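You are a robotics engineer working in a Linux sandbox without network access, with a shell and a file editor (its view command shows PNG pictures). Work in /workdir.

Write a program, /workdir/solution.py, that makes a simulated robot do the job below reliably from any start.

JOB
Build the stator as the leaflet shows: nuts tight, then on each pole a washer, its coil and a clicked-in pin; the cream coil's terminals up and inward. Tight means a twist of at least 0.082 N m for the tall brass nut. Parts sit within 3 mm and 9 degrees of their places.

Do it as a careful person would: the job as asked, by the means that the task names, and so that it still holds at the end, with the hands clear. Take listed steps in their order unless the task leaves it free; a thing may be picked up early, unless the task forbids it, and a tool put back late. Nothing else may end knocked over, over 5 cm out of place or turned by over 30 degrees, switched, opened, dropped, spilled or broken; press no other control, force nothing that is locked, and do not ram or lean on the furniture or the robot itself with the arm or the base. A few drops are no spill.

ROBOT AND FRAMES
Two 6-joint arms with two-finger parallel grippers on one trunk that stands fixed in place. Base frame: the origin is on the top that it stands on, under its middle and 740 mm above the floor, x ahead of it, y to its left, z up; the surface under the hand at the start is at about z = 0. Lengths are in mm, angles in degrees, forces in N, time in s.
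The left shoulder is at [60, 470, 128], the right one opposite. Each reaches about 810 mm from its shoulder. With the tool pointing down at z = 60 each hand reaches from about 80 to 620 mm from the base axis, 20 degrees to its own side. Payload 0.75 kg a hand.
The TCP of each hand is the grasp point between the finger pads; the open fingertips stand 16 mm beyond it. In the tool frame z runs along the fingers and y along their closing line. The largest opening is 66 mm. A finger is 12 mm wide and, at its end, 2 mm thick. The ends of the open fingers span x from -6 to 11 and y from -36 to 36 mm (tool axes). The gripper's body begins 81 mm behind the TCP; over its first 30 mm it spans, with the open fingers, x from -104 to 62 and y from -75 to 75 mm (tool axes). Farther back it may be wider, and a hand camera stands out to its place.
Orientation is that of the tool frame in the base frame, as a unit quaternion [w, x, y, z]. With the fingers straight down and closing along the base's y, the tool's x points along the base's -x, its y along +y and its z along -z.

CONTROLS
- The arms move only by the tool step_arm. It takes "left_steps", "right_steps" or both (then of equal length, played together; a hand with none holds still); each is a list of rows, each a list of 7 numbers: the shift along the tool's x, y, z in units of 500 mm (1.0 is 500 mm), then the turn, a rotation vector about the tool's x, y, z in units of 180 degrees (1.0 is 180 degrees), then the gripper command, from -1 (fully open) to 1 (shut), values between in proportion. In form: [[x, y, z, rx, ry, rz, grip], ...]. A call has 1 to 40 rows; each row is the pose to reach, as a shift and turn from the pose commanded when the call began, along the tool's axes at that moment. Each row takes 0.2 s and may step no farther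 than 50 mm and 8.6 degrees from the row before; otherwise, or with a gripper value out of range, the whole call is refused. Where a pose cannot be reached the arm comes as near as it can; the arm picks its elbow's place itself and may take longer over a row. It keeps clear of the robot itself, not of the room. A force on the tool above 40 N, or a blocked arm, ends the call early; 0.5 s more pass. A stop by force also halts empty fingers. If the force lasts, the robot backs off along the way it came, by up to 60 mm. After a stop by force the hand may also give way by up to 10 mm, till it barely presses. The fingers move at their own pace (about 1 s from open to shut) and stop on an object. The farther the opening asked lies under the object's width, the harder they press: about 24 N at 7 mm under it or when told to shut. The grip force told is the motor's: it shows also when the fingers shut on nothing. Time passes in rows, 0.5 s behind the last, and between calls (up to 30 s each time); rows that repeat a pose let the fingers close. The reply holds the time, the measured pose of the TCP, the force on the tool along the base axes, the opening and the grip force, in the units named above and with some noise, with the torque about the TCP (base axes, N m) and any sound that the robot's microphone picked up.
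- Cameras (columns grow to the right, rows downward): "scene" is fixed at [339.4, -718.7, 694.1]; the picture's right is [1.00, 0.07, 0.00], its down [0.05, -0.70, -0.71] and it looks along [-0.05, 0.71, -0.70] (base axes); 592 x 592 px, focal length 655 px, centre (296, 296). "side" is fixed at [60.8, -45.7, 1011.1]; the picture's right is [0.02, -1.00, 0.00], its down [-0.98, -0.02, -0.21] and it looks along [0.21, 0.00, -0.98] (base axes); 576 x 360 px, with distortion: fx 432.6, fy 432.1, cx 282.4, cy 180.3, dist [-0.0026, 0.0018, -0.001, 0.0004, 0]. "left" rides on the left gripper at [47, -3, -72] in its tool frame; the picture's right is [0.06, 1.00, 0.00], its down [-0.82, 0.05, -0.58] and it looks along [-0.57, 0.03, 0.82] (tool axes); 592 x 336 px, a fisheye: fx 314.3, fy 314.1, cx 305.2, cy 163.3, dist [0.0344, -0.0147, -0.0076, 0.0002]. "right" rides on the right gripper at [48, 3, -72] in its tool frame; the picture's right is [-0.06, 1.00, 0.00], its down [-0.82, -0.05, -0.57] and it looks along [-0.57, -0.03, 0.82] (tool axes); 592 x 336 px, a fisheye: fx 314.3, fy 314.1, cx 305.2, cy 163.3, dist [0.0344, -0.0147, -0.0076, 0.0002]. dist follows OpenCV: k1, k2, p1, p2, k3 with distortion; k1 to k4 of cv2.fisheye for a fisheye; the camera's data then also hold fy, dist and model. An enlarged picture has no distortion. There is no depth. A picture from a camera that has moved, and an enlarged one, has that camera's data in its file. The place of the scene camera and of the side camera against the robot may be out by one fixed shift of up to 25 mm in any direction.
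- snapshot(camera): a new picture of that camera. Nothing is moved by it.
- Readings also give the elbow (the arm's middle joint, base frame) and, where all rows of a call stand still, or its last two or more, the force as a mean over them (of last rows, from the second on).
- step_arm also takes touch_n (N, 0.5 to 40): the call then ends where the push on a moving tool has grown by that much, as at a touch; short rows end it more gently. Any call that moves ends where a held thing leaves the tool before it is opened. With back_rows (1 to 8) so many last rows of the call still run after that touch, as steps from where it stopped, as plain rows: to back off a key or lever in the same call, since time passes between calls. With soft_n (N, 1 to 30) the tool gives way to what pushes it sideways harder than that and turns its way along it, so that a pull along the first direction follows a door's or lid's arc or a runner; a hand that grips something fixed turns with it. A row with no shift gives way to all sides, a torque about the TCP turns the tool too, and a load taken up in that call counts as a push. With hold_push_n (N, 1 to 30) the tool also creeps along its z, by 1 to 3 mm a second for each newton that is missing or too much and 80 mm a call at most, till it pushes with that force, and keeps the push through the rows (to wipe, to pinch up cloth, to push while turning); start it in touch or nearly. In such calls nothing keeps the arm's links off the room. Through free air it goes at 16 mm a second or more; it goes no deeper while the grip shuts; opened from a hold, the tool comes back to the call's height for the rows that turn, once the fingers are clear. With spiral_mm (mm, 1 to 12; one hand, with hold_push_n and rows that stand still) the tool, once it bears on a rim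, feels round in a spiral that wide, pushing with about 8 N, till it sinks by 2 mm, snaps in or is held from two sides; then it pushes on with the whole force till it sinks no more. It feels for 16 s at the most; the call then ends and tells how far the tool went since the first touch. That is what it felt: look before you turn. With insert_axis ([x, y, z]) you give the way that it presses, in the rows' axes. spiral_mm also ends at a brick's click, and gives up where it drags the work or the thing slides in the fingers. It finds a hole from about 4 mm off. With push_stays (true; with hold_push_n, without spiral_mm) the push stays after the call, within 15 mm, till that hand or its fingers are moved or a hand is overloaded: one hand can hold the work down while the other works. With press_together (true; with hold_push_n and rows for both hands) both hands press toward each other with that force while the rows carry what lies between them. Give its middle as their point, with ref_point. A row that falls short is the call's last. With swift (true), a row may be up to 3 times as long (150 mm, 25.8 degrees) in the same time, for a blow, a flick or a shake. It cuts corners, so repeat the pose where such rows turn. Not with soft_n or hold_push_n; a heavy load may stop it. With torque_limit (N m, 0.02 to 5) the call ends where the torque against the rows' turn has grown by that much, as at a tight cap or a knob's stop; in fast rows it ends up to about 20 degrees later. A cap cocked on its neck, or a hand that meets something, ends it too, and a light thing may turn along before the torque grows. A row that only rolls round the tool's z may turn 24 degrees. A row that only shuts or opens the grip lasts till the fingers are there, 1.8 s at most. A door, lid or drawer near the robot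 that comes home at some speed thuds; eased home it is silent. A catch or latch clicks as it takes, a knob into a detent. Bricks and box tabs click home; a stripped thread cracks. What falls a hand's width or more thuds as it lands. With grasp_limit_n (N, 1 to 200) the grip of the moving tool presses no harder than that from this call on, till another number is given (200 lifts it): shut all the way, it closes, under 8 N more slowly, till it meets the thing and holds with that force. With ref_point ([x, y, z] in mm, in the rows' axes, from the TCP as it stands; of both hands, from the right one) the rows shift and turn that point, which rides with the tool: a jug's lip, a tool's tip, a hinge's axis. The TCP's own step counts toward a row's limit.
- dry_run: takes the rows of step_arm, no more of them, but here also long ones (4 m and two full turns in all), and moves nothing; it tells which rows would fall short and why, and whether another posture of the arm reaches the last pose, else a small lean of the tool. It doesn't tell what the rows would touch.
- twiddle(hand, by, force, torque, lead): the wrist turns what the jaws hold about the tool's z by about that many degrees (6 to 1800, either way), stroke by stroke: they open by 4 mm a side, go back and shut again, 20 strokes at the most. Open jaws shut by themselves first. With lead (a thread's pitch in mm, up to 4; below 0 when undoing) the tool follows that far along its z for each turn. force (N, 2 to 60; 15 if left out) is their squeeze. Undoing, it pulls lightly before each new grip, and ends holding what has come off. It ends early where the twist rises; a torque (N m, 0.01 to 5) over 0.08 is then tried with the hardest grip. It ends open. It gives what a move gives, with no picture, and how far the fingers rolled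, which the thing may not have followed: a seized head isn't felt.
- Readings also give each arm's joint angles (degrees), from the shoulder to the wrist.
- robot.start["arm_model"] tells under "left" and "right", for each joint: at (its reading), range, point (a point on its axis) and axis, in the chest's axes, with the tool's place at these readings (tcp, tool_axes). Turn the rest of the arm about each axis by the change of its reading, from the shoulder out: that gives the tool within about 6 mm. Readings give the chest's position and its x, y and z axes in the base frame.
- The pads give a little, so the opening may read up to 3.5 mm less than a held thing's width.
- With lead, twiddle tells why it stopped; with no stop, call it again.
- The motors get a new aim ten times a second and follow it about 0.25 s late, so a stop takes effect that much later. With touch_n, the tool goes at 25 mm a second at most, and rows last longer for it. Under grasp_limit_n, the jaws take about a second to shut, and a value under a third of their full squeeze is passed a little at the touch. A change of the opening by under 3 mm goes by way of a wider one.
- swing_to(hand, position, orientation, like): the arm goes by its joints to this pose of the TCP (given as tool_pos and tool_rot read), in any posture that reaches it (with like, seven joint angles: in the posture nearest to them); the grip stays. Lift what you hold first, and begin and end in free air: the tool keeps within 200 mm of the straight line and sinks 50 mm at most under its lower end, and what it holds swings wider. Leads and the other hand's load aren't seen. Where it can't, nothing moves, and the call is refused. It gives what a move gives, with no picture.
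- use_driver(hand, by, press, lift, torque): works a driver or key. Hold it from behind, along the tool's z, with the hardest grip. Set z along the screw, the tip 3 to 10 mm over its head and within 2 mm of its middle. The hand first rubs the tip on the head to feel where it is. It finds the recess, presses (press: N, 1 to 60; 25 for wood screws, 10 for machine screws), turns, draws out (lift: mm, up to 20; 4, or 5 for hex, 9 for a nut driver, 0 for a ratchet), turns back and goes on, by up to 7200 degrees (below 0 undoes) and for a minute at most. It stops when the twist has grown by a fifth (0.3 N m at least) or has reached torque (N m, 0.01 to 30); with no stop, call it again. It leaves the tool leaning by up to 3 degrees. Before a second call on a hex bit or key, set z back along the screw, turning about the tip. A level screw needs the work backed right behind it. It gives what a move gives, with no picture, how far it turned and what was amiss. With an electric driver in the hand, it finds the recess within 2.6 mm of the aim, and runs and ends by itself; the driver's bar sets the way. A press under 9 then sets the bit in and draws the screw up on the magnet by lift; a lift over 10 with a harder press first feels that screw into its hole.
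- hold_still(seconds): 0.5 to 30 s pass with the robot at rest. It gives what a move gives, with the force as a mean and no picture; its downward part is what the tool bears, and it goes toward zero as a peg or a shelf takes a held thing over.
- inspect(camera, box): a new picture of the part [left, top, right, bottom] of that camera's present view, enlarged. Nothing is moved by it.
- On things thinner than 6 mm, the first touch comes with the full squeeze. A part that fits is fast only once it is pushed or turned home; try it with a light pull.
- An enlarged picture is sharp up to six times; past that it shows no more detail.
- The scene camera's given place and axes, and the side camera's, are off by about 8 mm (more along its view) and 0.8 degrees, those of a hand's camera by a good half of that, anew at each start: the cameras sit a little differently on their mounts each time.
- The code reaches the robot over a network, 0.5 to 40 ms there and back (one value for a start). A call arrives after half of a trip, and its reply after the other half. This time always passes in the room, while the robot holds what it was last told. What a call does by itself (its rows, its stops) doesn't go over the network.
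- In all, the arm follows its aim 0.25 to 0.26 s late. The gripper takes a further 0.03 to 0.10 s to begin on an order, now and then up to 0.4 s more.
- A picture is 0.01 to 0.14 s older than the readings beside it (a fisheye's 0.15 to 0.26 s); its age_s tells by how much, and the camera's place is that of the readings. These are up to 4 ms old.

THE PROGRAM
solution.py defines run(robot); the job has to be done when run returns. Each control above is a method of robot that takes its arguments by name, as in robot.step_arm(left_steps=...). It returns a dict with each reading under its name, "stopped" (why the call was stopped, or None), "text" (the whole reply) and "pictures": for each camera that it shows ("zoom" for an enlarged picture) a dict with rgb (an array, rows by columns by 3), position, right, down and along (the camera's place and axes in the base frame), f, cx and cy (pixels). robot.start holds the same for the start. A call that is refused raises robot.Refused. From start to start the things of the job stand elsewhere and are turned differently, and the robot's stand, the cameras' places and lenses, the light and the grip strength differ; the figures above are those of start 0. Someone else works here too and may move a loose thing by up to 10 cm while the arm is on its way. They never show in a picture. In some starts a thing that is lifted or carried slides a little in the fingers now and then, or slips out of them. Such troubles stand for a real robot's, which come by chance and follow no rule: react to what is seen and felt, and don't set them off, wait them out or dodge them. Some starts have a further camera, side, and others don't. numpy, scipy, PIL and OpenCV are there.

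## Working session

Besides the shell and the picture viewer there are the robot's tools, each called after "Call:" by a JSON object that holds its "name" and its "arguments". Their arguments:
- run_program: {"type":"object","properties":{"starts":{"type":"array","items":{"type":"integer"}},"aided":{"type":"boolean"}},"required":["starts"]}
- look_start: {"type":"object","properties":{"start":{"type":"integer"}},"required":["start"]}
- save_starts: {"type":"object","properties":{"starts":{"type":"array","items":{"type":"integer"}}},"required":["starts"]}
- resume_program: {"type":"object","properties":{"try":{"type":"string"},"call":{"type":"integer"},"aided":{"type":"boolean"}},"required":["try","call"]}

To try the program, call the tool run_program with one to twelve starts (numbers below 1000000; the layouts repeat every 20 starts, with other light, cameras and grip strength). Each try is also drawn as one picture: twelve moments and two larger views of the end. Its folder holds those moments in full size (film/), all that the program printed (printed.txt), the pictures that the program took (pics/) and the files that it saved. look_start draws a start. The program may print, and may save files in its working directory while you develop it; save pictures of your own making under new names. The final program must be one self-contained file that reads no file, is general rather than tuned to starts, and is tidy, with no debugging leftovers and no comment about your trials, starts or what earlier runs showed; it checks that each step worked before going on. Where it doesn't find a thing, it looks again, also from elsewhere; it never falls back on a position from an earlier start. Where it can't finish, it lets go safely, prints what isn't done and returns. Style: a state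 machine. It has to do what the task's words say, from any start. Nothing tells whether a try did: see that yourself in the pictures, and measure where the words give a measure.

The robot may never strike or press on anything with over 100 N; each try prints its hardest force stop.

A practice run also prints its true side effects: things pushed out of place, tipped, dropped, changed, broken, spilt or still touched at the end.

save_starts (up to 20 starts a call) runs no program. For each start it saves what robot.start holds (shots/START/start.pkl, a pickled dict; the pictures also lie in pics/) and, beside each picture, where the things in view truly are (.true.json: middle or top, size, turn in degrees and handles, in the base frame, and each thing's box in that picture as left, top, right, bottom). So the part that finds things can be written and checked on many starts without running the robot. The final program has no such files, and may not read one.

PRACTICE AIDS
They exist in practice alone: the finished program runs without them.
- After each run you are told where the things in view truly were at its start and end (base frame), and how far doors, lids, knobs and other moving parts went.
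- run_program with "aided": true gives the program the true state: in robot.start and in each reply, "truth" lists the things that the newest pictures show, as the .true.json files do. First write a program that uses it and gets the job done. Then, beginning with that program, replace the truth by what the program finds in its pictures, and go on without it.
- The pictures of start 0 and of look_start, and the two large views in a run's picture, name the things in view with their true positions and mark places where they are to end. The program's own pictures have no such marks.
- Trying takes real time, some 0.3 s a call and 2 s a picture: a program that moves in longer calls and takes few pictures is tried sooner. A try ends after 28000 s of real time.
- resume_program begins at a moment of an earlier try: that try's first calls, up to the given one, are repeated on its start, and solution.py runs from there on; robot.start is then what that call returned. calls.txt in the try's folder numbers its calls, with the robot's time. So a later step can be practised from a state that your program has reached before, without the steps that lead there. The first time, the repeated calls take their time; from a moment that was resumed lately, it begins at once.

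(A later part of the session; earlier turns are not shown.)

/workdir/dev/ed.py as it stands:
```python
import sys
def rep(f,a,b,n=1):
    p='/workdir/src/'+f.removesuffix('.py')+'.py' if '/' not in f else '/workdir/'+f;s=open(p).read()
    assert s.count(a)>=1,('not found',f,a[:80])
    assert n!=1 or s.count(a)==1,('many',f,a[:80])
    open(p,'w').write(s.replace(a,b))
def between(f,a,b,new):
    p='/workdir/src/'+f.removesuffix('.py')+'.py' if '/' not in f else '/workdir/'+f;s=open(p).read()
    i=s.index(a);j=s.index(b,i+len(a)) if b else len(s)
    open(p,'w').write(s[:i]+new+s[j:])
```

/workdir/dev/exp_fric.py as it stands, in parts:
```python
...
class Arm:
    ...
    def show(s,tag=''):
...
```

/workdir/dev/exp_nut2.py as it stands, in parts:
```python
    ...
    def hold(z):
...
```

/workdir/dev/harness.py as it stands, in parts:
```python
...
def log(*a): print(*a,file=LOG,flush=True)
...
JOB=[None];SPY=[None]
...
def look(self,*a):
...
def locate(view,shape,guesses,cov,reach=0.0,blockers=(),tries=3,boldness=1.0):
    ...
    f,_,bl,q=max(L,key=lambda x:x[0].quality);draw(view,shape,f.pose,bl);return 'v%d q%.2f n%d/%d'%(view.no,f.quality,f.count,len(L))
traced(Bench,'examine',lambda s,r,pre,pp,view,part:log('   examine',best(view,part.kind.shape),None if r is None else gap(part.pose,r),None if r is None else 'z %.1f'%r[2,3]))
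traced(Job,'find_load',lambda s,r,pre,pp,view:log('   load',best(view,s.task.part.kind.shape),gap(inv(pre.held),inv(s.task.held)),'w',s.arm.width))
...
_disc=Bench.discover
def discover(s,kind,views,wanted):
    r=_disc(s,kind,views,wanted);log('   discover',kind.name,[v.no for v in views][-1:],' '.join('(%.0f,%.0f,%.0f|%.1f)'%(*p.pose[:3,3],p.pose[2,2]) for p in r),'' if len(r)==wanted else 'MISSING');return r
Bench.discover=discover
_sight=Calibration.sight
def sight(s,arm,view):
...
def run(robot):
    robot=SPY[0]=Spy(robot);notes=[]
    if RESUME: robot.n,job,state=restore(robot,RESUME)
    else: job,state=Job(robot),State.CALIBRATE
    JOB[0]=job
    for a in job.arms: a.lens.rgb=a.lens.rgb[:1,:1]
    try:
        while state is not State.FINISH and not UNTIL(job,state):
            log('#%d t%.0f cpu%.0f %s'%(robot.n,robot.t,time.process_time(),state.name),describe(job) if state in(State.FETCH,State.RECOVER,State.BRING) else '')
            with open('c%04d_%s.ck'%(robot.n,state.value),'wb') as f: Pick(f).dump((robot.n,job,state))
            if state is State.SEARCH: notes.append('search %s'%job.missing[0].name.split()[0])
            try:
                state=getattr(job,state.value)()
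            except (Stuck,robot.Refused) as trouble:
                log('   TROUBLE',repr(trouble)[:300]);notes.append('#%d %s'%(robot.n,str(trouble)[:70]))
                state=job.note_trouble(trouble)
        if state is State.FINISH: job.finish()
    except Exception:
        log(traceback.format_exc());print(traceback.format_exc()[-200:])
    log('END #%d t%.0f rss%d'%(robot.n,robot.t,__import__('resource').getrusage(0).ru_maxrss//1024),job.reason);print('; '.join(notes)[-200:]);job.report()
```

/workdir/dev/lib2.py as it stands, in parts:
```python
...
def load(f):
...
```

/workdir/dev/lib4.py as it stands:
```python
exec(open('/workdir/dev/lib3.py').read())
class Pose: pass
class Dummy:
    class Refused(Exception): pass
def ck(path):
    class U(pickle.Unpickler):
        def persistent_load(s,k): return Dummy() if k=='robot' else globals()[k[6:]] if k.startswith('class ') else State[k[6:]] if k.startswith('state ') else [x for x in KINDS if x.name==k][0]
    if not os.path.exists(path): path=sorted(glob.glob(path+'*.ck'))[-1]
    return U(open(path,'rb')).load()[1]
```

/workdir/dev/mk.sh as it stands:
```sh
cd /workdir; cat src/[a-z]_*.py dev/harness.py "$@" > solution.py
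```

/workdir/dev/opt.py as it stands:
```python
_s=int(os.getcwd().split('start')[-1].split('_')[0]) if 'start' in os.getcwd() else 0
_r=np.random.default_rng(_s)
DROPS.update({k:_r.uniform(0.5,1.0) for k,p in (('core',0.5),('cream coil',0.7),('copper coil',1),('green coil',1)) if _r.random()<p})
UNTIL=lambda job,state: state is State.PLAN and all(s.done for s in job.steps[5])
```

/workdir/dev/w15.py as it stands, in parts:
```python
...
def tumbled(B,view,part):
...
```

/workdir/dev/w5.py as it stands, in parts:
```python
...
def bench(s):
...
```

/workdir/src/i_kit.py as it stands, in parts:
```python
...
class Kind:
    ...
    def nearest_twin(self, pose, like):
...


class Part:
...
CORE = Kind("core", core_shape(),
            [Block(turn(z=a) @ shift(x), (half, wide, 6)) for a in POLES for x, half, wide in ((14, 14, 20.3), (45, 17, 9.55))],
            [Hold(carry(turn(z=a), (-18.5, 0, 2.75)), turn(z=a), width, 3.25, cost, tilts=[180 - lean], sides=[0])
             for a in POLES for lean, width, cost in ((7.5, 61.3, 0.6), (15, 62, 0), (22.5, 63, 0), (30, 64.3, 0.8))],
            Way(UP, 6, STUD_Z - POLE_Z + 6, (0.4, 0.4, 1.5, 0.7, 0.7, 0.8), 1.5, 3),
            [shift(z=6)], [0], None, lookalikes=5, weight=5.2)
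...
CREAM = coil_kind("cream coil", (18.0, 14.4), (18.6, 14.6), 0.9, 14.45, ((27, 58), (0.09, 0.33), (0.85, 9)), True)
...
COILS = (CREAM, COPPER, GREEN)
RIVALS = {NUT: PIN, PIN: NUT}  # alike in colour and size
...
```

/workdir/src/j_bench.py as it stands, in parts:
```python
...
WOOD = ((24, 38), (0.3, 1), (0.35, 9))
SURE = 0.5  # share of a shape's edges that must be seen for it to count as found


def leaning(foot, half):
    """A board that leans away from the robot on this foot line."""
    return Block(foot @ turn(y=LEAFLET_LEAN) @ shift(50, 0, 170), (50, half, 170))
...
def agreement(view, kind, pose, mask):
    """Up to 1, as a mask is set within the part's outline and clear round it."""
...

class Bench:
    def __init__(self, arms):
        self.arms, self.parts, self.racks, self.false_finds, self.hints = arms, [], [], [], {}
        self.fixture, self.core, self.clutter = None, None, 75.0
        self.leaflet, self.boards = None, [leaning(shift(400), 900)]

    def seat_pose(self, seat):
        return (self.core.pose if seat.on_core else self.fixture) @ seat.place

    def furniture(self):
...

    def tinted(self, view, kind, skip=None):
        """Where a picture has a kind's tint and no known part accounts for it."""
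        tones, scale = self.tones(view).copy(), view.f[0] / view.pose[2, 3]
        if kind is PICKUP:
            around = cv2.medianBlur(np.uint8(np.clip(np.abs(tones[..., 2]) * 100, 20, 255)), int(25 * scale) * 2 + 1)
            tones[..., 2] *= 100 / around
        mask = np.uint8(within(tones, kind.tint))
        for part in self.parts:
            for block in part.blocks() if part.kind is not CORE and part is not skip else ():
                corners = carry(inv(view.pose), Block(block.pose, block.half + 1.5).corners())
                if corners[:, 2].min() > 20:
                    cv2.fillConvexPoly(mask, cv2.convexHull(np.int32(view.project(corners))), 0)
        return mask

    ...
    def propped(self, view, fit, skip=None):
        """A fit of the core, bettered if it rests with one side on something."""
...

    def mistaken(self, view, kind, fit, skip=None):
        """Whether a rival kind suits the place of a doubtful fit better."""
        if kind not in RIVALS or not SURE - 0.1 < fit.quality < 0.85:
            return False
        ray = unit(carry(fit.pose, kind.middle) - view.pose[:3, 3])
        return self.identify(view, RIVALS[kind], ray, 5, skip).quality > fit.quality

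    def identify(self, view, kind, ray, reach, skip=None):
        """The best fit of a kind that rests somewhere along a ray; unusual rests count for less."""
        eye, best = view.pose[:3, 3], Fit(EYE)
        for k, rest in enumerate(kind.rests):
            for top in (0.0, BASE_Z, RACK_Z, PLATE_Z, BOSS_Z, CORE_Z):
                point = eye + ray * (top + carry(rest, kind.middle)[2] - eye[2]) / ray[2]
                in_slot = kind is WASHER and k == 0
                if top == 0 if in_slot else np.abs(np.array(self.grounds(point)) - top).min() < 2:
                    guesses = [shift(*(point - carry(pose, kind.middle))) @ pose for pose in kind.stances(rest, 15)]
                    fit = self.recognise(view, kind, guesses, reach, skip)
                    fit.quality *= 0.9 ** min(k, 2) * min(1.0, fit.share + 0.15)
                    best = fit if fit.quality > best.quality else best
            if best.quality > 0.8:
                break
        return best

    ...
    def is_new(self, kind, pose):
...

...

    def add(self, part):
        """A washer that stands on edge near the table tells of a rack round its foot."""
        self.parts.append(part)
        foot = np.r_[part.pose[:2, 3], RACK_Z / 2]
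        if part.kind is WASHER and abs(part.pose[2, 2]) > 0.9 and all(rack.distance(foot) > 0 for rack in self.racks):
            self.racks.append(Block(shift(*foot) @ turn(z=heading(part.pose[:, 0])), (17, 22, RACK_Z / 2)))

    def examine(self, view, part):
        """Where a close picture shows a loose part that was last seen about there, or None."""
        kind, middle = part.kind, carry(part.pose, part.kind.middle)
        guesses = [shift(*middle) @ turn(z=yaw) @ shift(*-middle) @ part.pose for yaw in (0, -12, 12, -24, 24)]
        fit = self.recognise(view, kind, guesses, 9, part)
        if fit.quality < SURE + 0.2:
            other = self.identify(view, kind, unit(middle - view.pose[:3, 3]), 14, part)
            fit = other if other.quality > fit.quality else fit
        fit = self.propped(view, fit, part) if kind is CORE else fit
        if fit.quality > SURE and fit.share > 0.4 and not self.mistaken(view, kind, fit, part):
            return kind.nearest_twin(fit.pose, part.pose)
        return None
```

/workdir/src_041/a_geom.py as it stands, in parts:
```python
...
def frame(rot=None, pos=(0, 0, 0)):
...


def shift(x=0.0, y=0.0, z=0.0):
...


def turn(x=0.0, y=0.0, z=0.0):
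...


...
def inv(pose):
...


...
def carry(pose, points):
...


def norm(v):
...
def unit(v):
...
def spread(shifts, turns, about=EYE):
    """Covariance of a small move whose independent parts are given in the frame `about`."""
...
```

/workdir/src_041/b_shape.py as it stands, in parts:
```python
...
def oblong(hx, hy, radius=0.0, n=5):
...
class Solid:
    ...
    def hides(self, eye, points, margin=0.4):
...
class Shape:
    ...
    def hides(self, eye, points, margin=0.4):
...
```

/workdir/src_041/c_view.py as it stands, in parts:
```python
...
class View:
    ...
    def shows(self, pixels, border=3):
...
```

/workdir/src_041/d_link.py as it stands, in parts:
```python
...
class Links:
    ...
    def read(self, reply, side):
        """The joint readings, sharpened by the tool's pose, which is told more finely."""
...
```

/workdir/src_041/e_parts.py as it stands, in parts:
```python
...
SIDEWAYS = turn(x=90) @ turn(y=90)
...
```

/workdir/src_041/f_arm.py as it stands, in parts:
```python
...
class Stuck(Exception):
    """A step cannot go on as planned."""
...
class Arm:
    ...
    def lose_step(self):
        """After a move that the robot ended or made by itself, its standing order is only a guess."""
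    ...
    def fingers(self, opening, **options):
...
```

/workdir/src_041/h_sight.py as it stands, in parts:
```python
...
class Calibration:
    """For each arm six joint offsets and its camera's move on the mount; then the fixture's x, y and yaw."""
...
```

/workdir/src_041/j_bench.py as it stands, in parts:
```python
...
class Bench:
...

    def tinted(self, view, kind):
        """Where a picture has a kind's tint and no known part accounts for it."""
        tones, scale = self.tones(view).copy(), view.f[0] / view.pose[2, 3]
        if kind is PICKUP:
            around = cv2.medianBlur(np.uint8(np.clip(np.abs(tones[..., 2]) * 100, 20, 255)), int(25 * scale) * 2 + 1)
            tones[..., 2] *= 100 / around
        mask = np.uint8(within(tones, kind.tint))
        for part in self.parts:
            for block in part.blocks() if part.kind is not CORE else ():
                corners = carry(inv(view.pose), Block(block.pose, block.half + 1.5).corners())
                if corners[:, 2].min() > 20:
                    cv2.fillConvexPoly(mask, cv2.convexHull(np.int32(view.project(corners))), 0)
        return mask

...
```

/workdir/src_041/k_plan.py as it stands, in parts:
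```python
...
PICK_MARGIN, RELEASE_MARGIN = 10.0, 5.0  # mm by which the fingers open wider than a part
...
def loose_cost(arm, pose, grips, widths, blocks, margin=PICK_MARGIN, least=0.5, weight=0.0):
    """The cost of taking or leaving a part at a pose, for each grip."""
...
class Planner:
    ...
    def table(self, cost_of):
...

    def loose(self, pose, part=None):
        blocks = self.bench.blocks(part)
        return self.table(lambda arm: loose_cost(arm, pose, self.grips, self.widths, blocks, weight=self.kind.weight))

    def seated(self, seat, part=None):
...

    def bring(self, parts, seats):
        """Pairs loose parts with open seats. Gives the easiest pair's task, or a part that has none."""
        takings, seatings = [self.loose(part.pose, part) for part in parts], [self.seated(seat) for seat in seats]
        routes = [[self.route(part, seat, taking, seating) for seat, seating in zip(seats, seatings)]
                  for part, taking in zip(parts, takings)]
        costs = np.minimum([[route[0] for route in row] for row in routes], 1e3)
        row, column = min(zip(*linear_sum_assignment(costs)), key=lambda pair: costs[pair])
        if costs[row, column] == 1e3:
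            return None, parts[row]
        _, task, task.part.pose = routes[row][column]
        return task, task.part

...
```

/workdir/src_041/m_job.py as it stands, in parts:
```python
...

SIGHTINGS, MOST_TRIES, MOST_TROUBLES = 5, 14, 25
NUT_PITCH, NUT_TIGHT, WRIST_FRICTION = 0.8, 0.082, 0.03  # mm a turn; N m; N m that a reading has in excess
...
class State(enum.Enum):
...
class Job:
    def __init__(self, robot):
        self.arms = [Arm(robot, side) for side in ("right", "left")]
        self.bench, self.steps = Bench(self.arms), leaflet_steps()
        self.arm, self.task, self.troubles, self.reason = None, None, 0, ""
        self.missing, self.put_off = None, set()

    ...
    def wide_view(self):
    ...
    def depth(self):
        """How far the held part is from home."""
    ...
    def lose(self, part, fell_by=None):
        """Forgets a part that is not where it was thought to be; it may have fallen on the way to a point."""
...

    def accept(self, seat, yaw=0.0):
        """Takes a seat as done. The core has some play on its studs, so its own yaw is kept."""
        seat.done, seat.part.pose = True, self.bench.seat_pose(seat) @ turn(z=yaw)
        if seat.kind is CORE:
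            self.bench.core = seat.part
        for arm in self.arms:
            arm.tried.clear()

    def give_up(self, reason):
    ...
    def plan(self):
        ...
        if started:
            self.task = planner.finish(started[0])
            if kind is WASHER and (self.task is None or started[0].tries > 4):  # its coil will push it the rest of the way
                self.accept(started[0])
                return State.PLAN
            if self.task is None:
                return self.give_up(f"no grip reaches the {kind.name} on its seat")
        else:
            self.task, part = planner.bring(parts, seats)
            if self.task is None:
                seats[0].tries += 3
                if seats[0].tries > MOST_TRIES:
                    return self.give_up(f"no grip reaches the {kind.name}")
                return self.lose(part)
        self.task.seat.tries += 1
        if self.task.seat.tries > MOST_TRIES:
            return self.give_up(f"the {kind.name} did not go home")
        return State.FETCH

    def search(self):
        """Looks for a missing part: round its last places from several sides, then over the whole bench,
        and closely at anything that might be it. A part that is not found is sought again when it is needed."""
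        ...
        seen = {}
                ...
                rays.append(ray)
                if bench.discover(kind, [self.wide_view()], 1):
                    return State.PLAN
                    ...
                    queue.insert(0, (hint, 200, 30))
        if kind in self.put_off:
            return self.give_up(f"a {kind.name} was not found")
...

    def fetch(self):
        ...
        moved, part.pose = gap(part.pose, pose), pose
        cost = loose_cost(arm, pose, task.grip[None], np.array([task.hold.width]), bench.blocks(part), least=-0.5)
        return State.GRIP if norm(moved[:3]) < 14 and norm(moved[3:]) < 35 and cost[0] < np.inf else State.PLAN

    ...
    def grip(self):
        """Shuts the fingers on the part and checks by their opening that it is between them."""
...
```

```bash
cd /workdir; cat > /tmp/e3.py <<'EOF'
import sys
sys.path.insert(0,'/workdir/dev')
from ed import *
rep('j_bench',"def tinted(self, view, kind, skip=None):","def tinted(self, view, kind):")
rep('j_bench',"if part.kind is not CORE and part is not skip else ():","if part.kind is not CORE else ():")
rep('j_bench','''SURE = 0.5  # share of a shape's edges that must be seen for it to count as found
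''','''SURE = 0.5  # share of a shape's edges that must be seen for it to count as found
ATTITUDES = [frame(rot) for rot in Rotation.random(350, 0).as_matrix()]
FLANGES = np.vstack([carry(SIDEWAYS @ shift(z=side * x), np.pad(share * oblong(18.2, 14.6, 5.75), ((0, 0), (0, 1))))
                     for share, x in ((0.97, 8.8), (0.8, 9.5)) for side in (1, -1)])
''')
rep('j_bench','''class Bench:
''','''def flanges_dark(view, kind, pose):
    """Whether the picture is darker than the table where a coil at this pose has its flanges."""
    points = FLANGES[~kind.shape.hides(carry(inv(pose), view.pose[:3, 3]), FLANGES, 0.7)]
    pixels, light = view.pixels(carry(pose, points)), view.rgb.max(2)
    columns, rows = np.round(pixels[view.shows(pixels)]).astype(int).T
    return (light[rows, columns] < 0.92 * np.median(light)).sum() > 0.7 * len(rows)


class Bench:
''')
between('j_bench',"    def mistaken(","    def identify(",'''    def tumbled(self, view, fit, part):
        """A doubtful fit of a small part, bettered if it lies on a corner or leans on something."""
        kind, middle = part.kind, carry(part.pose, part.kind.middle)
        if fit.quality < SURE + 0.15:
            blockers = self.blockers(middle, part)
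            guesses = [shift(*middle) @ attitude @ shift(*-kind.middle) for attitude in ATTITUDES]
            near = locate(view, kind.shape, guesses, spread(4, 10), 12, blockers, tries=8)
            for flip in 180 * np.eye(4)[:, 1:]:
                guess = near.pose @ shift(*kind.middle) @ turn(*flip) @ shift(*-kind.middle)
                other = locate(view, kind.shape, [guess], spread(1, 2), 0, blockers)
                sound = other.count > 100 and carry(other.pose, kind.shape.samples[:, :3])[:, 2].min() > -4
                fit = other if sound and other.quality > max(fit.quality + 0.04, SURE + 0.1) else fit
        return fit

    def mistaken(self, view, kind, fit, skip=None):
        """Whether a rival kind suits the place of a doubtful fit better."""
        if kind not in RIVALS or not SURE - 0.1 < fit.quality < 0.85:
            return False
        ray = unit(carry(fit.pose, kind.middle) - view.pose[:3, 3])
        return self.identify(view, RIVALS[kind], ray, 5, skip).quality > fit.quality

''')
between('j_bench',"    def discover(","    def add(",'''    def likeliest(self, kind, sightings):
        """The worth and pose of the best sighting that no known part accounts for; 0 and None without one."""
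        sightings = [(fit, view) for fit, view in sightings if fit.quality > 0.2 and self.is_new(kind, fit.pose)]
        masks = {view: kind.tint and self.tinted(view, kind) for view in {view for _, view in sightings}}
        rated = [(fit.quality * (agreement(view, kind, fit.pose, masks[view]) if kind.tint else 1), fit.pose)
                 for fit, view in sightings]
        return max(rated, key=lambda pair: pair[0], default=(0, None))

    def discover(self, kind, views, wanted):
        """Adds up to so many parts of a kind that these pictures show. A doubtful sighting is kept as a hint."""
        sightings = self.sightings(kind, views, 10 * wanted + 16)
        for _ in range(wanted):
            worth, pose = self.likeliest(kind, sightings)
            if worth > SURE:
                self.add(Part(kind, pose))
            elif worth:
                self.hints[kind] = pose[:3, 3]

''')
between('j_bench',"        fit = self.propped(view, fit, part) if kind is CORE else fit",None,'''        fit = self.propped(view, fit, part) if kind is CORE else self.tumbled(view, fit, part)
        if fit.quality <= SURE or fit.share < 0.4 or self.mistaken(view, kind, fit, part):
            return None
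        if kind is CREAM and fit.quality < 0.8 and not flanges_dark(view, kind, fit.pose):
            return None
        return kind.nearest_twin(fit.pose, part.pose)


''')
between('m_job',"                if bench.discover(kind, [self.wide_view()], 1):","        if kind in self.put_off:",'''                worth, pose = bench.likeliest(kind, bench.sightings(kind, [self.wide_view()], 26))
                if worth and self.confirm_find(Part(kind, pose), worth):
                    return State.PLAN
                if worth and norm(hints - pose[:3, 3] * [1, 1, 0]).min() > 30 and len(hints) < 10:
                    hints.append(pose[:3, 3] * [1, 1, 0])
                    queue.insert(0, (hints[-1], 200, 30))
''')
rep('m_job','''    def accept(self, seat''','''    def confirm_find(self, part, worth):
        """Takes a sighting as a part if an enlarged picture bears it out, or if it was plain enough already."""
        pose = self.bench.examine(self.arm.look(carry(part.pose, part.kind.corners), 20), part)
        found = worth > SURE + 0.2 if pose is None else self.bench.is_new(part.kind, pose)
        if found:
            self.bench.add(part if pose is None else Part(part.kind, pose))
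        return found

    def accept(self, seat''')
# bolder grips for a part in a tight place
rep('k_plan','''    def loose(self, pose, part=None):
        blocks = self.bench.blocks(part)
        return self.table(lambda arm: loose_cost(arm, pose, self.grips, self.widths, blocks, weight=self.kind.weight))
''','''    def loose(self, pose, part=None, squeeze=0.0):
        blocks, weight = self.bench.blocks(part), self.kind.weight
        return self.table(lambda arm: loose_cost(arm, pose, self.grips, self.widths, blocks, PICK_MARGIN, 0.5 - squeeze, weight))
''')
rep('k_plan','''    def bring(self, parts, seats):
        """Pairs loose parts with open seats. Gives the easiest pair's task, or a part that has none."""
        takings, seatings = [self.loose(part.pose, part) for part in parts], [self.seated(seat) for seat in seats]
''','''    def bring(self, parts, seats, squeeze):
        """Pairs loose parts with open seats. Gives the easiest pair's task, or a part that has none.
        squeeze: the mm by which the fingers may have to wedge their way in beside a part."""
        takings, seatings = [self.loose(part.pose, part, squeeze) for part in parts], [self.seated(seat) for seat in seats]
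''')
rep('m_job','''            self.task, part = planner.bring(parts, seats)
            if self.task is None:
                seats[0].tries += 3
                if seats[0].tries > MOST_TRIES:
                    return self.give_up(f"no grip reaches the {kind.name}")
                return self.lose(part)
''','''            self.task, part = planner.bring(parts, seats, self.squeeze)
            if self.task is None:
                self.squeeze += 1
                return self.lose(part) if self.squeeze <= MOST_SQUEEZE else self.give_up(f"no grip reaches the {kind.name}")
''')
rep('m_job',"self.missing, self.put_off = None, set()","self.missing, self.put_off, self.squeeze = None, set(), 0")
rep('m_job',"SIGHTINGS, MOST_TRIES, MOST_TROUBLES = 5, 14, 25","SIGHTINGS, MOST_TRIES, MOST_TROUBLES, MOST_SQUEEZE = 5, 14, 25, 4")
rep('m_job','''        for arm in self.arms:
            arm.tried.clear()
''','''        self.squeeze = 0
        for arm in self.arms:
            arm.tried.clear()
''')
rep('m_job','''        cost = loose_cost(arm, pose, task.grip[None], np.array([task.hold.width]), bench.blocks(part), least=-0.5)
''','''        widths, least = np.array([task.hold.width]), -0.5 - self.squeeze
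        cost = loose_cost(arm, pose, task.grip[None], widths, bench.blocks(part), least=least)
''')
rep('dev/harness.py',"""    r=_disc(s,kind,views,wanted);log(""","""    n=len(s.parts);_disc(s,kind,views,wanted);r=s.parts[n:];log(""")
rep('dev/harness.py',"None if r is None else 'z %.1f'%r[2,3]))","None if r is None else '(%.0f,%.0f,%.1f) up %.2f %.2f %.2f'%(*r[:3,3],*r[2,:3])))")
rep('dev/harness.py',"_sight=Calibration.sight","""_lik=Bench.likeliest
def likeliest(s,kind,sightings):
    r=_lik(s,kind,sightings)
    if JOB[0].missing: log('   likeliest',kind.name,SPY[0].n,'%.2f'%r[0],r[0] and r[1][:3,3])
    return r
Bench.likeliest=likeliest
_sight=Calibration.sight""")
EOF
python /tmp/e3.py; cat > dev/w17.py <<'EOF'
exec(open('/workdir/dev/lib4.py').read())
np.set_printoptions(precision=2,suppress=True,linewidth=200)
d0='/workdir/runs/042_start'
C=[(26,686),(26,690),(32,660),(32,664),(22,685),(22,687),(20,637),(27,827),(26,714),(26,716),(26,724),(26,733),(26,735),(26,855),(32,697),(32,714),(32,726),(32,847),(32,701),(32,718),(26,737),(26,875)]
for s,no in C[int(sys.argv[1])::2]:
    d=d0+str(s);n=max(int(os.path.basename(f)[1:5]) for f in glob.glob(d+'/c*_fetch.ck') if int(os.path.basename(f)[1:5])<no)
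    j=ck(f'{d}/c{n:04d}_fetch.ck');p=j.task.part;B=j.bench;v=load(f'{d}/v{no:04d}.pkl');t=time.time()
    r=B.examine(v,p);print(s,no,None if r is None else r[2],'%.1f'%(time.time()-t))
EOF
(python dev/w17.py 0 > /tmp/o0 2>&1 & python dev/w17.py 1 > /tmp/o1 2>&1; wait); paste /tmp/o0 /tmp/o1 | cut -c1-150
```

```text
26 686 [ 0.01  0.66 -0.75 19.1 ] 2.3	26 690 [ 0.    0.67 -0.74 18.81] 2.5
32 660 [-0.34  0.   -0.94 17.18] 3.7	32 664 [-0.33  0.   -0.94 17.51] 3.9
22 685 [-1.    0.01 -0.01  8.26] 3.7	22 687 [-1.    0.02 -0.    7.89] 1.9
20 637 [-1.    0.    0.04  8.91] 0.4	27 827 [ 1.   -0.01 -0.03  6.75] 0.4
26 714 None 1.3	26 716 None 2.4
26 724 None 1.4	26 733 None 1.5
26 735 None 2.6	26 855 None 2.5
32 697 None 2.5	32 714 None 2.5
32 726 None 2.8	32 847 None 2.7
32 701 None 2.8	32 718 None 3.0
26 737 None 2.5	26 875 None 2.5
```

```bash
cd /workdir; cat > dev/drop2.py <<'EOF'

# many forced drops, nuts and washers left out
_s=int(os.getcwd().split('start')[-1].split('_')[0]) if 'start' in os.getcwd() else 0
_r=np.random.default_rng(_s);LEFT=[14];MOST_TROUBLES=200;DROPPED=COILS+(CORE,);SKIP=(1,2);LAST=5
_follow=Arm.follow
def follow(self,path,*a,**k):
    j=JOB[0];t=j and j.task;f=__import__('sys')._getframe
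    if t and t.held is not None and len(path)>5 and t.part.kind in DROPPED and LEFT[0]:
        carrying=f(1).f_code.co_name=='travel';entering=f(1).f_code.co_name=='line' and f(3).f_code.co_name=='enter' and t.misses==0 and not t.part.seat and j.depth()>t.part.kind.way.entry
        if _r.random()<(0.5 if carrying and t.spot is None else 0.2 if carrying or entering else 0)*(1.4 if t.part.kind is CREAM else 1):
            n=max(int(len(path)*_r.uniform(0.25,1.0)),1);_follow(self,path[:n]);log('   FORCED DROP',t.part.kind.name,self.pose()[:3,3]);LEFT[0]-=1;t.seat.tries=0;t.part.set_downs=0
            self.fingers(t.hold.width+12);self.fingers(0);self.lose_step();raise Stuck('')
    return _follow(self,path,*a,**k)
Arm.follow=follow
def UNTIL(job,state):
    for k in SKIP:
        for s in job.steps[k]: s.done=True
    return state is State.PLAN and all(s.done for s in job.steps[LAST])
EOF
: > dev/opt.py; sed -i "s/print('; '.join(notes)\[-200:\])/print('; '.join(notes)[-60:])/" dev/harness.py; sh dev/mk.sh dev/drop2.py; python -c "import solution"
```

```text
(no output)
```

Call:
{"name": "run_program", "arguments": {"starts": [21,23,24,25,26,29,31,36]}}

```text
start 21: the program ran to its end; ended at 1039 s after 528 calls; force stops 0; side effects: none; picture: runs/043_start21/film.png
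truly, at the start (base frame, mm): five-pole core middle [526.0, 252.0, 6.0], turned 86.0 degrees; red pole washer middle [170.0, -124.0, 19.0], turned -102.0 degrees; cream source coil middle [225.0, 111.0, 18.0], turned -145.0 degrees; red pole washer middle [164.0, -156.0, 19.0], turned -102.0 degrees; copper lighting coil middle [344.0, 147.0, 15.0], turned 92.0 degrees; red pole washer middle [157.0, -187.0, 19.0], turned -102.0 degrees; green charging coil middle [331.0, 189.0, 15.0], turned 86.0 degrees; red pole washer middle [151.0, -218.0, 19.0], turned -102.0 degrees; green charging coil middle [122.0, 294.0, 15.0], turned -23.0 degrees; red pole washer middle [144.0, -249.0, 19.0], turned -102.0 degrees; copper lighting coil middle [451.0, -37.0, 15.0], turned -171.0 degrees; black pickup middle [241.0, -32.0, 14.0], turned -165.0 degrees; tall brass nut middle [316.0, 75.0, 6.0], turned -86.0 degrees; tall brass nut middle [540.0, -325.0, 6.0], turned 84.0 degrees; yellow locking pin middle [446.0, -155.0, 11.0], turned 100.0 degrees; yellow locking pin middle [436.0, -106.0, 11.0], turned 110.0 degrees
truly, at the end (base frame, mm): five-pole core middle [344.0, -50.0, 48.0], turned -91.0 degrees; red pole washer middle [170.0, -125.0, 19.0], turned -102.0 degrees; cream source coil middle [311.0, -50.0, 51.0], turned 179.0 degrees; red pole washer middle [164.0, -156.0, 19.0], turned -102.0 degrees; copper lighting coil middle [336.0, -14.0, 47.0], turned -73.0 degrees; red pole washer middle [157.0, -187.0, 19.0], turned -102.0 degrees; green charging coil middle [378.0, -28.0, 47.0], turned 35.0 degrees; red pole washer middle [150.0, -219.0, 19.0], turned -102.0 degrees; green charging coil middle [378.0, -73.0, 47.0], turned 142.0 degrees; red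 pole washer middle [144.0, -250.0, 19.0], turned -102.0 degrees; copper lighting coil middle [336.0, -86.0, 47.0], turned -109.0 degrees; black pickup middle [248.0, -35.0, 14.0], turned -173.0 degrees; tall brass nut middle [316.0, 75.0, 6.0], turned -86.0 degrees; tall brass nut middle [540.0, -325.0, 6.0], turned 84.0 degrees; yellow locking pin middle [446.0, -155.0, 11.0], turned 100.0 degrees; yellow locking pin middle [436.0, -106.0, 11.0], turned 110.0 degrees
23 ; search copper; #388 ; search green; #432 ; search green
Not done: pin, pin, pin, pin, pin, pickup ().

start 23: the program ran to its end; ended at 746 s after 392 calls; force stops 0; side effects: none; picture: runs/043_start23/film.png
truly, at the start (base frame, mm): five-pole core middle [289.0, 210.0, 6.0], turned -125.0 degrees; red pole washer middle [289.0, -191.0, 19.0], turned -98.0 degrees; cream source coil middle [218.0, -13.0, 18.0], turned -4.0 degrees; red pole washer middle [285.0, -222.0, 19.0], turned -98.0 degrees; copper lighting coil middle [242.0, 68.0, 15.0], turned 43.0 degrees; red pole washer middle [281.0, -254.0, 19.0], turned -98.0 degrees; green charging coil middle [164.0, -168.0, 15.0], turned -85.0 degrees; red pole washer middle [276.0, -286.0, 19.0], turned -98.0 degrees; green charging coil middle [340.0, 87.0, 15.0], turned -70.0 degrees; red pole washer middle [272.0, -318.0, 19.0], turned -98.0 degrees; copper lighting coil middle [81.0, 47.0, 15.0], turned -154.0 degrees; black pickup middle [594.0, -317.0, 14.0], turned -54.0 degrees; tall brass nut middle [258.0, -143.0, 6.0], turned 80.0 degrees; tall brass nut middle [403.0, 60.0, 6.0], turned -35.0 degrees; yellow locking pin middle [554.0, -217.0, 11.0], turned 79.0 degrees; yellow locking pin middle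 [470.0, -383.0, 11.0], turned -21.0 degrees
truly, at the end (base frame, mm): five-pole core middle [344.0, -50.0, 48.0], turned -91.0 degrees; red pole washer middle [289.0, -191.0, 19.0], turned -98.0 degrees; cream source coil middle [311.0, -50.0, 51.0], turned 180.0 degrees; red pole washer middle [285.0, -222.0, 19.0], turned -98.0 degrees; copper lighting coil middle [337.0, -14.0, 47.0], turned 107.0 degrees; red pole washer middle [281.0, -254.0, 19.0], turned -98.0 degrees; green charging coil middle [378.0, -72.0, 47.0], turned 143.0 degrees; red pole washer middle [276.0, -286.0, 19.0], turned -98.0 degrees; green charging coil middle [379.0, -28.0, 47.0], turned -145.0 degrees; red pole washer middle [272.0, -318.0, 19.0], turned -98.0 degrees; copper lighting coil middle [336.0, -86.0, 47.0], turned 71.0 degrees; black pickup middle [594.0, -317.0, 14.0], turned -54.0 degrees; tall brass nut middle [258.0, -143.0, 6.0], turned 80.0 degrees; tall brass nut middle [403.0, 60.0, 6.0], turned -35.0 degrees; yellow locking pin middle [554.0, -217.0, 11.0], turned 79.0 degrees; yellow locking pin middle [470.0, -383.0, 11.0], turned -21.0 degrees
earch core; search cream; search copper; #312 ; search green
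Not done: pin, pin, pin, pin, pin, pickup ().

start 24: the program ran to its end; ended at 949 s after 490 calls; force stops 0; side effects: none; picture: runs/043_start24/film.png
truly, at the start (base frame, mm): five-pole core middle [421.0, 267.0, 6.0], turned 5.0 degrees; red pole washer middle [170.0, -142.0, 19.0], turned -106.0 degrees; cream source coil middle [409.0, 108.0, 18.0], turned -121.0 degrees; red pole washer middle [161.0, -173.0, 19.0], turned -106.0 degrees; copper lighting coil middle [298.0, 261.0, 15.0], turned -171.0 degrees; red pole washer middle [152.0, -204.0, 19.0], turned -106.0 degrees; green charging coil middle [245.0, 131.0, 15.0], turned -136.0 degrees; red pole washer middle [143.0, -234.0, 19.0], turned -106.0 degrees; green charging coil middle [254.0, 38.0, 15.0], turned -157.0 degrees; red pole washer middle [135.0, -265.0, 19.0], turned -106.0 degrees; copper lighting coil middle [130.0, -54.0, 15.0], turned 53.0 degrees; black pickup middle [476.0, -227.0, 14.0], turned 42.0 degrees; tall brass nut middle [462.0, -378.0, 6.0], turned -129.0 degrees; tall brass nut middle [348.0, -368.0, 6.0], turned -164.0 degrees; yellow locking pin middle [440.0, 38.0, 11.0], turned 88.0 degrees; yellow locking pin middle [345.0, 118.0, 11.0], turned -88.0 degrees
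truly, at the end (base frame, mm): five-pole core middle [344.0, -50.0, 48.0], turned -92.0 degrees; red pole washer middle [170.0, -142.0, 19.0], turned -106.0 degrees; cream source coil middle [312.0, -49.0, 51.0], turned 178.0 degrees; red pole washer middle [161.0, -173.0, 19.0], turned -106.0 degrees; copper lighting coil middle [336.0, -13.0, 47.0], turned 106.0 degrees; red pole washer middle [152.0, -204.0, 19.0], turned -106.0 degrees; green charging coil middle [377.0, -74.0, 47.0], turned 142.0 degrees; red pole washer middle [143.0, -234.0, 19.0], turned -106.0 degrees; green charging coil middle [379.0, -30.0, 47.0], turned -146.0 degrees; red pole washer middle [135.0, -265.0, 19.0], turned -106.0 degrees; copper lighting coil middle [336.0, -86.0, 47.0], turned 70.0 degrees; black pickup middle [476.0, -227.0, 14.0], turned 42.0 degrees; tall brass nut middle [462.0, -378.0, 6.0], turned -129.0 degrees; tall brass nut middle [348.0, -368.0, 6.0], turned -164.0 degrees; yellow locking pin middle [440.0, 38.0, 11.0], turned 88.0 degrees; yellow locking pin middle [345.0, 118.0, 11.0], turned -88.0 degrees
347 ; search green; #380 ; search green; #412 ; search green
Not done: pin, pin, pin, pin, pin, pickup ().

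start 25: the program ran to its end; ended at 1471 s after 680 calls; force stops 0; side effects: none; picture: runs/043_start25/film.png
truly, at the start (base frame, mm): five-pole core middle [424.0, 246.0, 6.0], turned -9.0 degrees; red pole washer middle [242.0, 9.0, 19.0], turned -87.0 degrees; cream source coil middle [221.0, 183.0, 18.0], turned -100.0 degrees; red pole washer middle [243.0, -23.0, 19.0], turned -87.0 degrees; copper lighting coil middle [156.0, 201.0, 15.0], turned -44.0 degrees; red pole washer middle [245.0, -55.0, 19.0], turned -87.0 degrees; green charging coil middle [160.0, -6.0, 15.0], turned -16.0 degrees; red pole washer middle [246.0, -87.0, 19.0], turned -87.0 degrees; green charging coil middle [60.0, 270.0, 15.0], turned 41.0 degrees; red pole washer middle [248.0, -119.0, 19.0], turned -87.0 degrees; copper lighting coil middle [289.0, 175.0, 15.0], turned 132.0 degrees; black pickup middle [165.0, -81.0, 14.0], turned 124.0 degrees; tall brass nut middle [499.0, 80.0, 6.0], turned -165.0 degrees; tall brass nut middle [400.0, -290.0, 6.0], turned 42.0 degrees; yellow locking pin middle [449.0, -205.0, 11.0], turned 17.0 degrees; yellow locking pin middle [444.0, -126.0, 11.0], turned -67.0 degrees
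truly, at the end (base frame, mm): five-pole core middle [344.0, 50.0, 48.0], turned -89.0 degrees; red pole washer middle [242.0, 9.0, 19.0], turned -87.0 degrees; cream source coil middle [311.0, 50.0, 51.0], turned -179.0 degrees; red pole washer middle [243.0, -23.0, 19.0], turned -87.0 degrees; copper lighting coil middle [336.0, 86.0, 47.0], turned -71.0 degrees; red pole washer middle [245.0, -55.0, 19.0], turned -87.0 degrees; green charging coil middle [377.0, 73.0, 47.0], turned -143.0 degrees; red pole washer middle [246.0, -87.0, 19.0], turned -87.0 degrees; green charging coil middle [379.0, 29.0, 47.0], turned 145.0 degrees; red pole washer middle [248.0, -119.0, 19.0], turned -87.0 degrees; copper lighting coil middle [337.0, 14.0, 47.0], turned 72.0 degrees; black pickup middle [166.0, -82.0, 14.0], turned 121.0 degrees; tall brass nut middle [499.0, 80.0, 6.0], turned -165.0 degrees; tall brass nut middle [400.0, -290.0, 6.0], turned 42.0 degrees; yellow locking pin middle [449.0, -205.0, 11.0], turned 17.0 degrees; yellow locking pin middle [444.0, -126.0, 11.0], turned -67.0 degrees
96 ; search copper; #591 ; search green; #622 ; search green
Not done: pin, pin, pin, pin, pin, pickup ().

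start 26: the program ran to its end; ended at 1113 s after 572 calls; force stops 0; side effects: none; picture: runs/043_start26/film.png
truly, at the start (base frame, mm): five-pole core middle [306.0, 221.0, 6.0], turned -9.0 degrees; red pole washer middle [225.0, -122.0, 19.0], turned -82.0 degrees; cream source coil middle [116.0, 161.0, 18.0], turned -147.0 degrees; red pole washer middle [230.0, -154.0, 19.0], turned -82.0 degrees; copper lighting coil middle [195.0, 53.0, 15.0], turned -153.0 degrees; red pole washer middle [234.0, -186.0, 19.0], turned -82.0 degrees; green charging coil middle [139.0, 277.0, 15.0], turned 88.0 degrees; red pole washer middle [239.0, -217.0, 19.0], turned -82.0 degrees; green charging coil middle [352.0, 338.0, 15.0], turned 24.0 degrees; red pole washer middle [243.0, -249.0, 19.0], turned -82.0 degrees; copper lighting coil middle [272.0, 338.0, 15.0], turned -143.0 degrees; black pickup middle [394.0, -343.0, 14.0], turned -97.0 degrees; tall brass nut middle [418.0, -188.0, 6.0], turned 50.0 degrees; tall brass nut middle [298.0, 128.0, 6.0], turned -73.0 degrees; yellow locking pin middle [64.0, 54.0, 11.0], turned -77.0 degrees; yellow locking pin middle [108.0, -274.0, 11.0], turned -97.0 degrees
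truly, at the end (base frame, mm): five-pole core middle [294.0, 0.0, 48.0], turned -91.0 degrees; red pole washer middle [225.0, -122.0, 19.0], turned -82.0 degrees; cream source coil middle [261.0, 0.0, 51.0], turned 179.0 degrees; red pole washer middle [229.0, -154.0, 19.0], turned -82.0 degrees; copper lighting coil middle [285.0, -36.0, 47.0], turned 69.0 degrees; red pole washer middle [234.0, -186.0, 19.0], turned -82.0 degrees; green charging coil middle [328.0, -23.0, 47.0], turned -38.0 degrees; red pole washer middle [239.0, -217.0, 19.0], turned -82.0 degrees; green charging coil middle [328.0, 22.0, 47.0], turned 35.0 degrees; red pole washer middle [243.0, -249.0, 19.0], turned -82.0 degrees; copper lighting coil middle [288.0, 36.0, 47.0], turned -73.0 degrees; black pickup middle [394.0, -343.0, 14.0], turned -97.0 degrees; tall brass nut middle [419.0, -189.0, 6.0], turned 51.0 degrees; tall brass nut middle [298.0, 128.0, 6.0], turned -73.0 degrees; yellow locking pin middle [64.0, 54.0, 11.0], turned -77.0 degrees; yellow locking pin middle [108.0, -274.0, 11.0], turned -97.0 degrees
right hand): the held thi; search green; #524 ; search green
Not done: pin, pin, pin, pin, pin, pickup ().

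start 29: the program ran to its end; ended at 885 s after 417 calls; force stops 0; side effects: none; picture: runs/043_start29/film.png
truly, at the start (base frame, mm): five-pole core middle [442.0, 247.0, 6.0], turned 2.0 degrees; red pole washer middle [147.0, -7.0, 19.0], turned -81.0 degrees; cream source coil middle [204.0, 84.0, 18.0], turned 3.0 degrees; red pole washer middle [152.0, -39.0, 19.0], turned -81.0 degrees; copper lighting coil middle [124.0, 69.0, 15.0], turned -42.0 degrees; red pole washer middle [157.0, -71.0, 19.0], turned -81.0 degrees; green charging coil middle [337.0, 206.0, 15.0], turned -112.0 degrees; red pole washer middle [162.0, -102.0, 19.0], turned -81.0 degrees; green charging coil middle [459.0, 132.0, 15.0], turned -167.0 degrees; red pole washer middle [167.0, -134.0, 19.0], turned -81.0 degrees; copper lighting coil middle [481.0, 6.0, 15.0], turned 104.0 degrees; black pickup middle [465.0, 55.0, 14.0], turned -127.0 degrees; tall brass nut middle [216.0, 40.0, 6.0], turned 51.0 degrees; tall brass nut middle [535.0, -211.0, 6.0], turned -29.0 degrees; yellow locking pin middle [429.0, -232.0, 11.0], turned 168.0 degrees; yellow locking pin middle [272.0, -103.0, 11.0], turned -29.0 degrees
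truly, at the end (base frame, mm): five-pole core middle [344.0, 50.0, 48.0], turned -89.0 degrees; red pole washer middle [147.0, -7.0, 19.0], turned -81.0 degrees; cream source coil middle [311.0, 49.0, 51.0], turned -180.0 degrees; red pole washer middle [152.0, -39.0, 19.0], turned -81.0 degrees; copper lighting coil middle [337.0, 14.0, 47.0], turned -107.0 degrees; red pole washer middle [157.0, -71.0, 19.0], turned -81.0 degrees; green charging coil middle [378.0, 28.0, 47.0], turned -35.0 degrees; red pole washer middle [162.0, -102.0, 19.0], turned -81.0 degrees; green charging coil middle [378.0, 73.0, 47.0], turned 37.0 degrees; red pole washer middle [167.0, -134.0, 19.0], turned -81.0 degrees; copper lighting coil middle [336.0, 86.0, 47.0], turned 109.0 degrees; black pickup middle [465.0, 55.0, 14.0], turned -127.0 degrees; tall brass nut middle [274.0, -28.0, 6.0], turned -166.0 degrees; tall brass nut middle [535.0, -211.0, 6.0], turned -29.0 degrees; yellow locking pin middle [429.0, -232.0, 11.0], turned 168.0 degrees; yellow locking pin middle [272.0, -103.0, 11.0], turned -29.0 degrees
316 ; search green; #360 ; search green; #385 ; search green
Not done: pin, pin, pin, pin, pin, pickup ().

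start 31: the program ran to its end; ended at 1362 s after 725 calls; force stops 0; side effects: none; picture: runs/043_start31/film.png
truly, at the start (base frame, mm): five-pole core middle [292.0, 253.0, 6.0], turned -67.0 degrees; red pole washer middle [175.0, -220.0, 19.0], turned -74.0 degrees; cream source coil middle [202.0, -77.0, 18.0], turned 53.0 degrees; red pole washer middle [184.0, -251.0, 19.0], turned -74.0 degrees; copper lighting coil middle [294.0, 124.0, 15.0], turned 91.0 degrees; red pole washer middle [193.0, -282.0, 19.0], turned -74.0 degrees; green charging coil middle [168.0, -146.0, 15.0], turned -97.0 degrees; red pole washer middle [201.0, -312.0, 19.0], turned -74.0 degrees; green charging coil middle [146.0, 0.0, 15.0], turned -39.0 degrees; red pole washer middle [210.0, -343.0, 19.0], turned -74.0 degrees; copper lighting coil middle [221.0, 96.0, 15.0], turned 4.0 degrees; black pickup middle [407.0, -51.0, 14.0], turned -18.0 degrees; tall brass nut middle [93.0, -63.0, 6.0], turned -50.0 degrees; tall brass nut middle [101.0, -276.0, 6.0], turned 38.0 degrees; yellow locking pin middle [541.0, -371.0, 11.0], turned -96.0 degrees; yellow locking pin middle [401.0, -356.0, 11.0], turned -67.0 degrees
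truly, at the end (base frame, mm): five-pole core middle [295.0, -50.0, 48.0], turned -88.0 degrees; red pole washer middle [175.0, -220.0, 19.0], turned -74.0 degrees; cream source coil middle [262.0, -51.0, 51.0], turned -179.0 degrees; red pole washer middle [184.0, -251.0, 19.0], turned -74.0 degrees; copper lighting coil middle [286.0, -15.0, 47.0], turned -70.0 degrees; red pole washer middle [193.0, -282.0, 19.0], turned -74.0 degrees; green charging coil middle [329.0, -72.0, 47.0], turned -34.0 degrees; red pole washer middle [201.0, -312.0, 19.0], turned -74.0 degrees; green charging coil middle [328.0, -27.0, 47.0], turned -142.0 degrees; red pole washer middle [210.0, -343.0, 19.0], turned -74.0 degrees; copper lighting coil middle [287.0, -86.0, 47.0], turned -107.0 degrees; black pickup middle [407.0, -51.0, 14.0], turned -18.0 degrees; tall brass nut middle [90.0, -70.0, 6.0], turned -51.0 degrees; tall brass nut middle [101.0, -276.0, 6.0], turned 38.0 degrees; yellow locking pin middle [541.0, -371.0, 11.0], turned -96.0 degrees; yellow locking pin middle [401.0, -356.0, 11.0], turned -67.0 degrees
m; #470 ; search copper; #517 ; search copper; search copper
Not done: pin, pin, pin, pin, pin, pickup ().

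start 36: the program ran to its end; ended at 1459 s after 726 calls; force stops 0; side effects: none; picture: runs/043_start36/film.png
truly, at the start (base frame, mm): five-pole core middle [410.0, 202.0, 6.0], turned 107.0 degrees; red pole washer middle [231.0, -265.0, 19.0], turned -103.0 degrees; cream source coil middle [156.0, 198.0, 18.0], turned 40.0 degrees; red pole washer middle [224.0, -296.0, 19.0], turned -103.0 degrees; copper lighting coil middle [420.0, -49.0, 15.0], turned 83.0 degrees; red pole washer middle [217.0, -327.0, 19.0], turned -103.0 degrees; green charging coil middle [121.0, -104.0, 15.0], turned -19.0 degrees; red pole washer middle [209.0, -359.0, 19.0], turned -103.0 degrees; green charging coil middle [431.0, -138.0, 15.0], turned 84.0 degrees; red pole washer middle [202.0, -390.0, 19.0], turned -103.0 degrees; copper lighting coil middle [268.0, 63.0, 15.0], turned 51.0 degrees; black pickup middle [407.0, -246.0, 14.0], turned 137.0 degrees; tall brass nut middle [185.0, -36.0, 6.0], turned -110.0 degrees; tall brass nut middle [399.0, -99.0, 6.0], turned -143.0 degrees; yellow locking pin middle [426.0, 37.0, 11.0], turned -54.0 degrees; yellow locking pin middle [345.0, -209.0, 11.0], turned 121.0 degrees
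truly, at the end (base frame, mm): five-pole core middle [294.0, -100.0, 48.0], turned -89.0 degrees; red pole washer middle [231.0, -265.0, 19.0], turned -103.0 degrees; cream source coil middle [261.0, -100.0, 51.0], turned -179.0 degrees; red pole washer middle [224.0, -296.0, 19.0], turned -103.0 degrees; copper lighting coil middle [287.0, -136.0, 47.0], turned -107.0 degrees; red pole washer middle [217.0, -327.0, 19.0], turned -103.0 degrees; green charging coil middle [328.0, -78.0, 47.0], turned 37.0 degrees; red pole washer middle [209.0, -359.0, 19.0], turned -103.0 degrees; green charging coil middle [328.0, -122.0, 47.0], turned 145.0 degrees; red pole washer middle [202.0, -390.0, 19.0], turned -103.0 degrees; copper lighting coil middle [285.0, -64.0, 47.0], turned -70.0 degrees; black pickup middle [407.0, -246.0, 14.0], turned 138.0 degrees; tall brass nut middle [185.0, -36.0, 6.0], turned -110.0 degrees; tall brass nut middle [399.0, -99.0, 6.0], turned -143.0 degrees; yellow locking pin middle [426.0, 37.0, 11.0], turned -54.0 degrees; yellow locking pin middle [367.0, -239.0, 6.0], turned -94.0 degrees
591 ; search green; #673 ; search green; #692 ; search green
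Not done: pin, pin, pin, pin, pin, pickup ().
```

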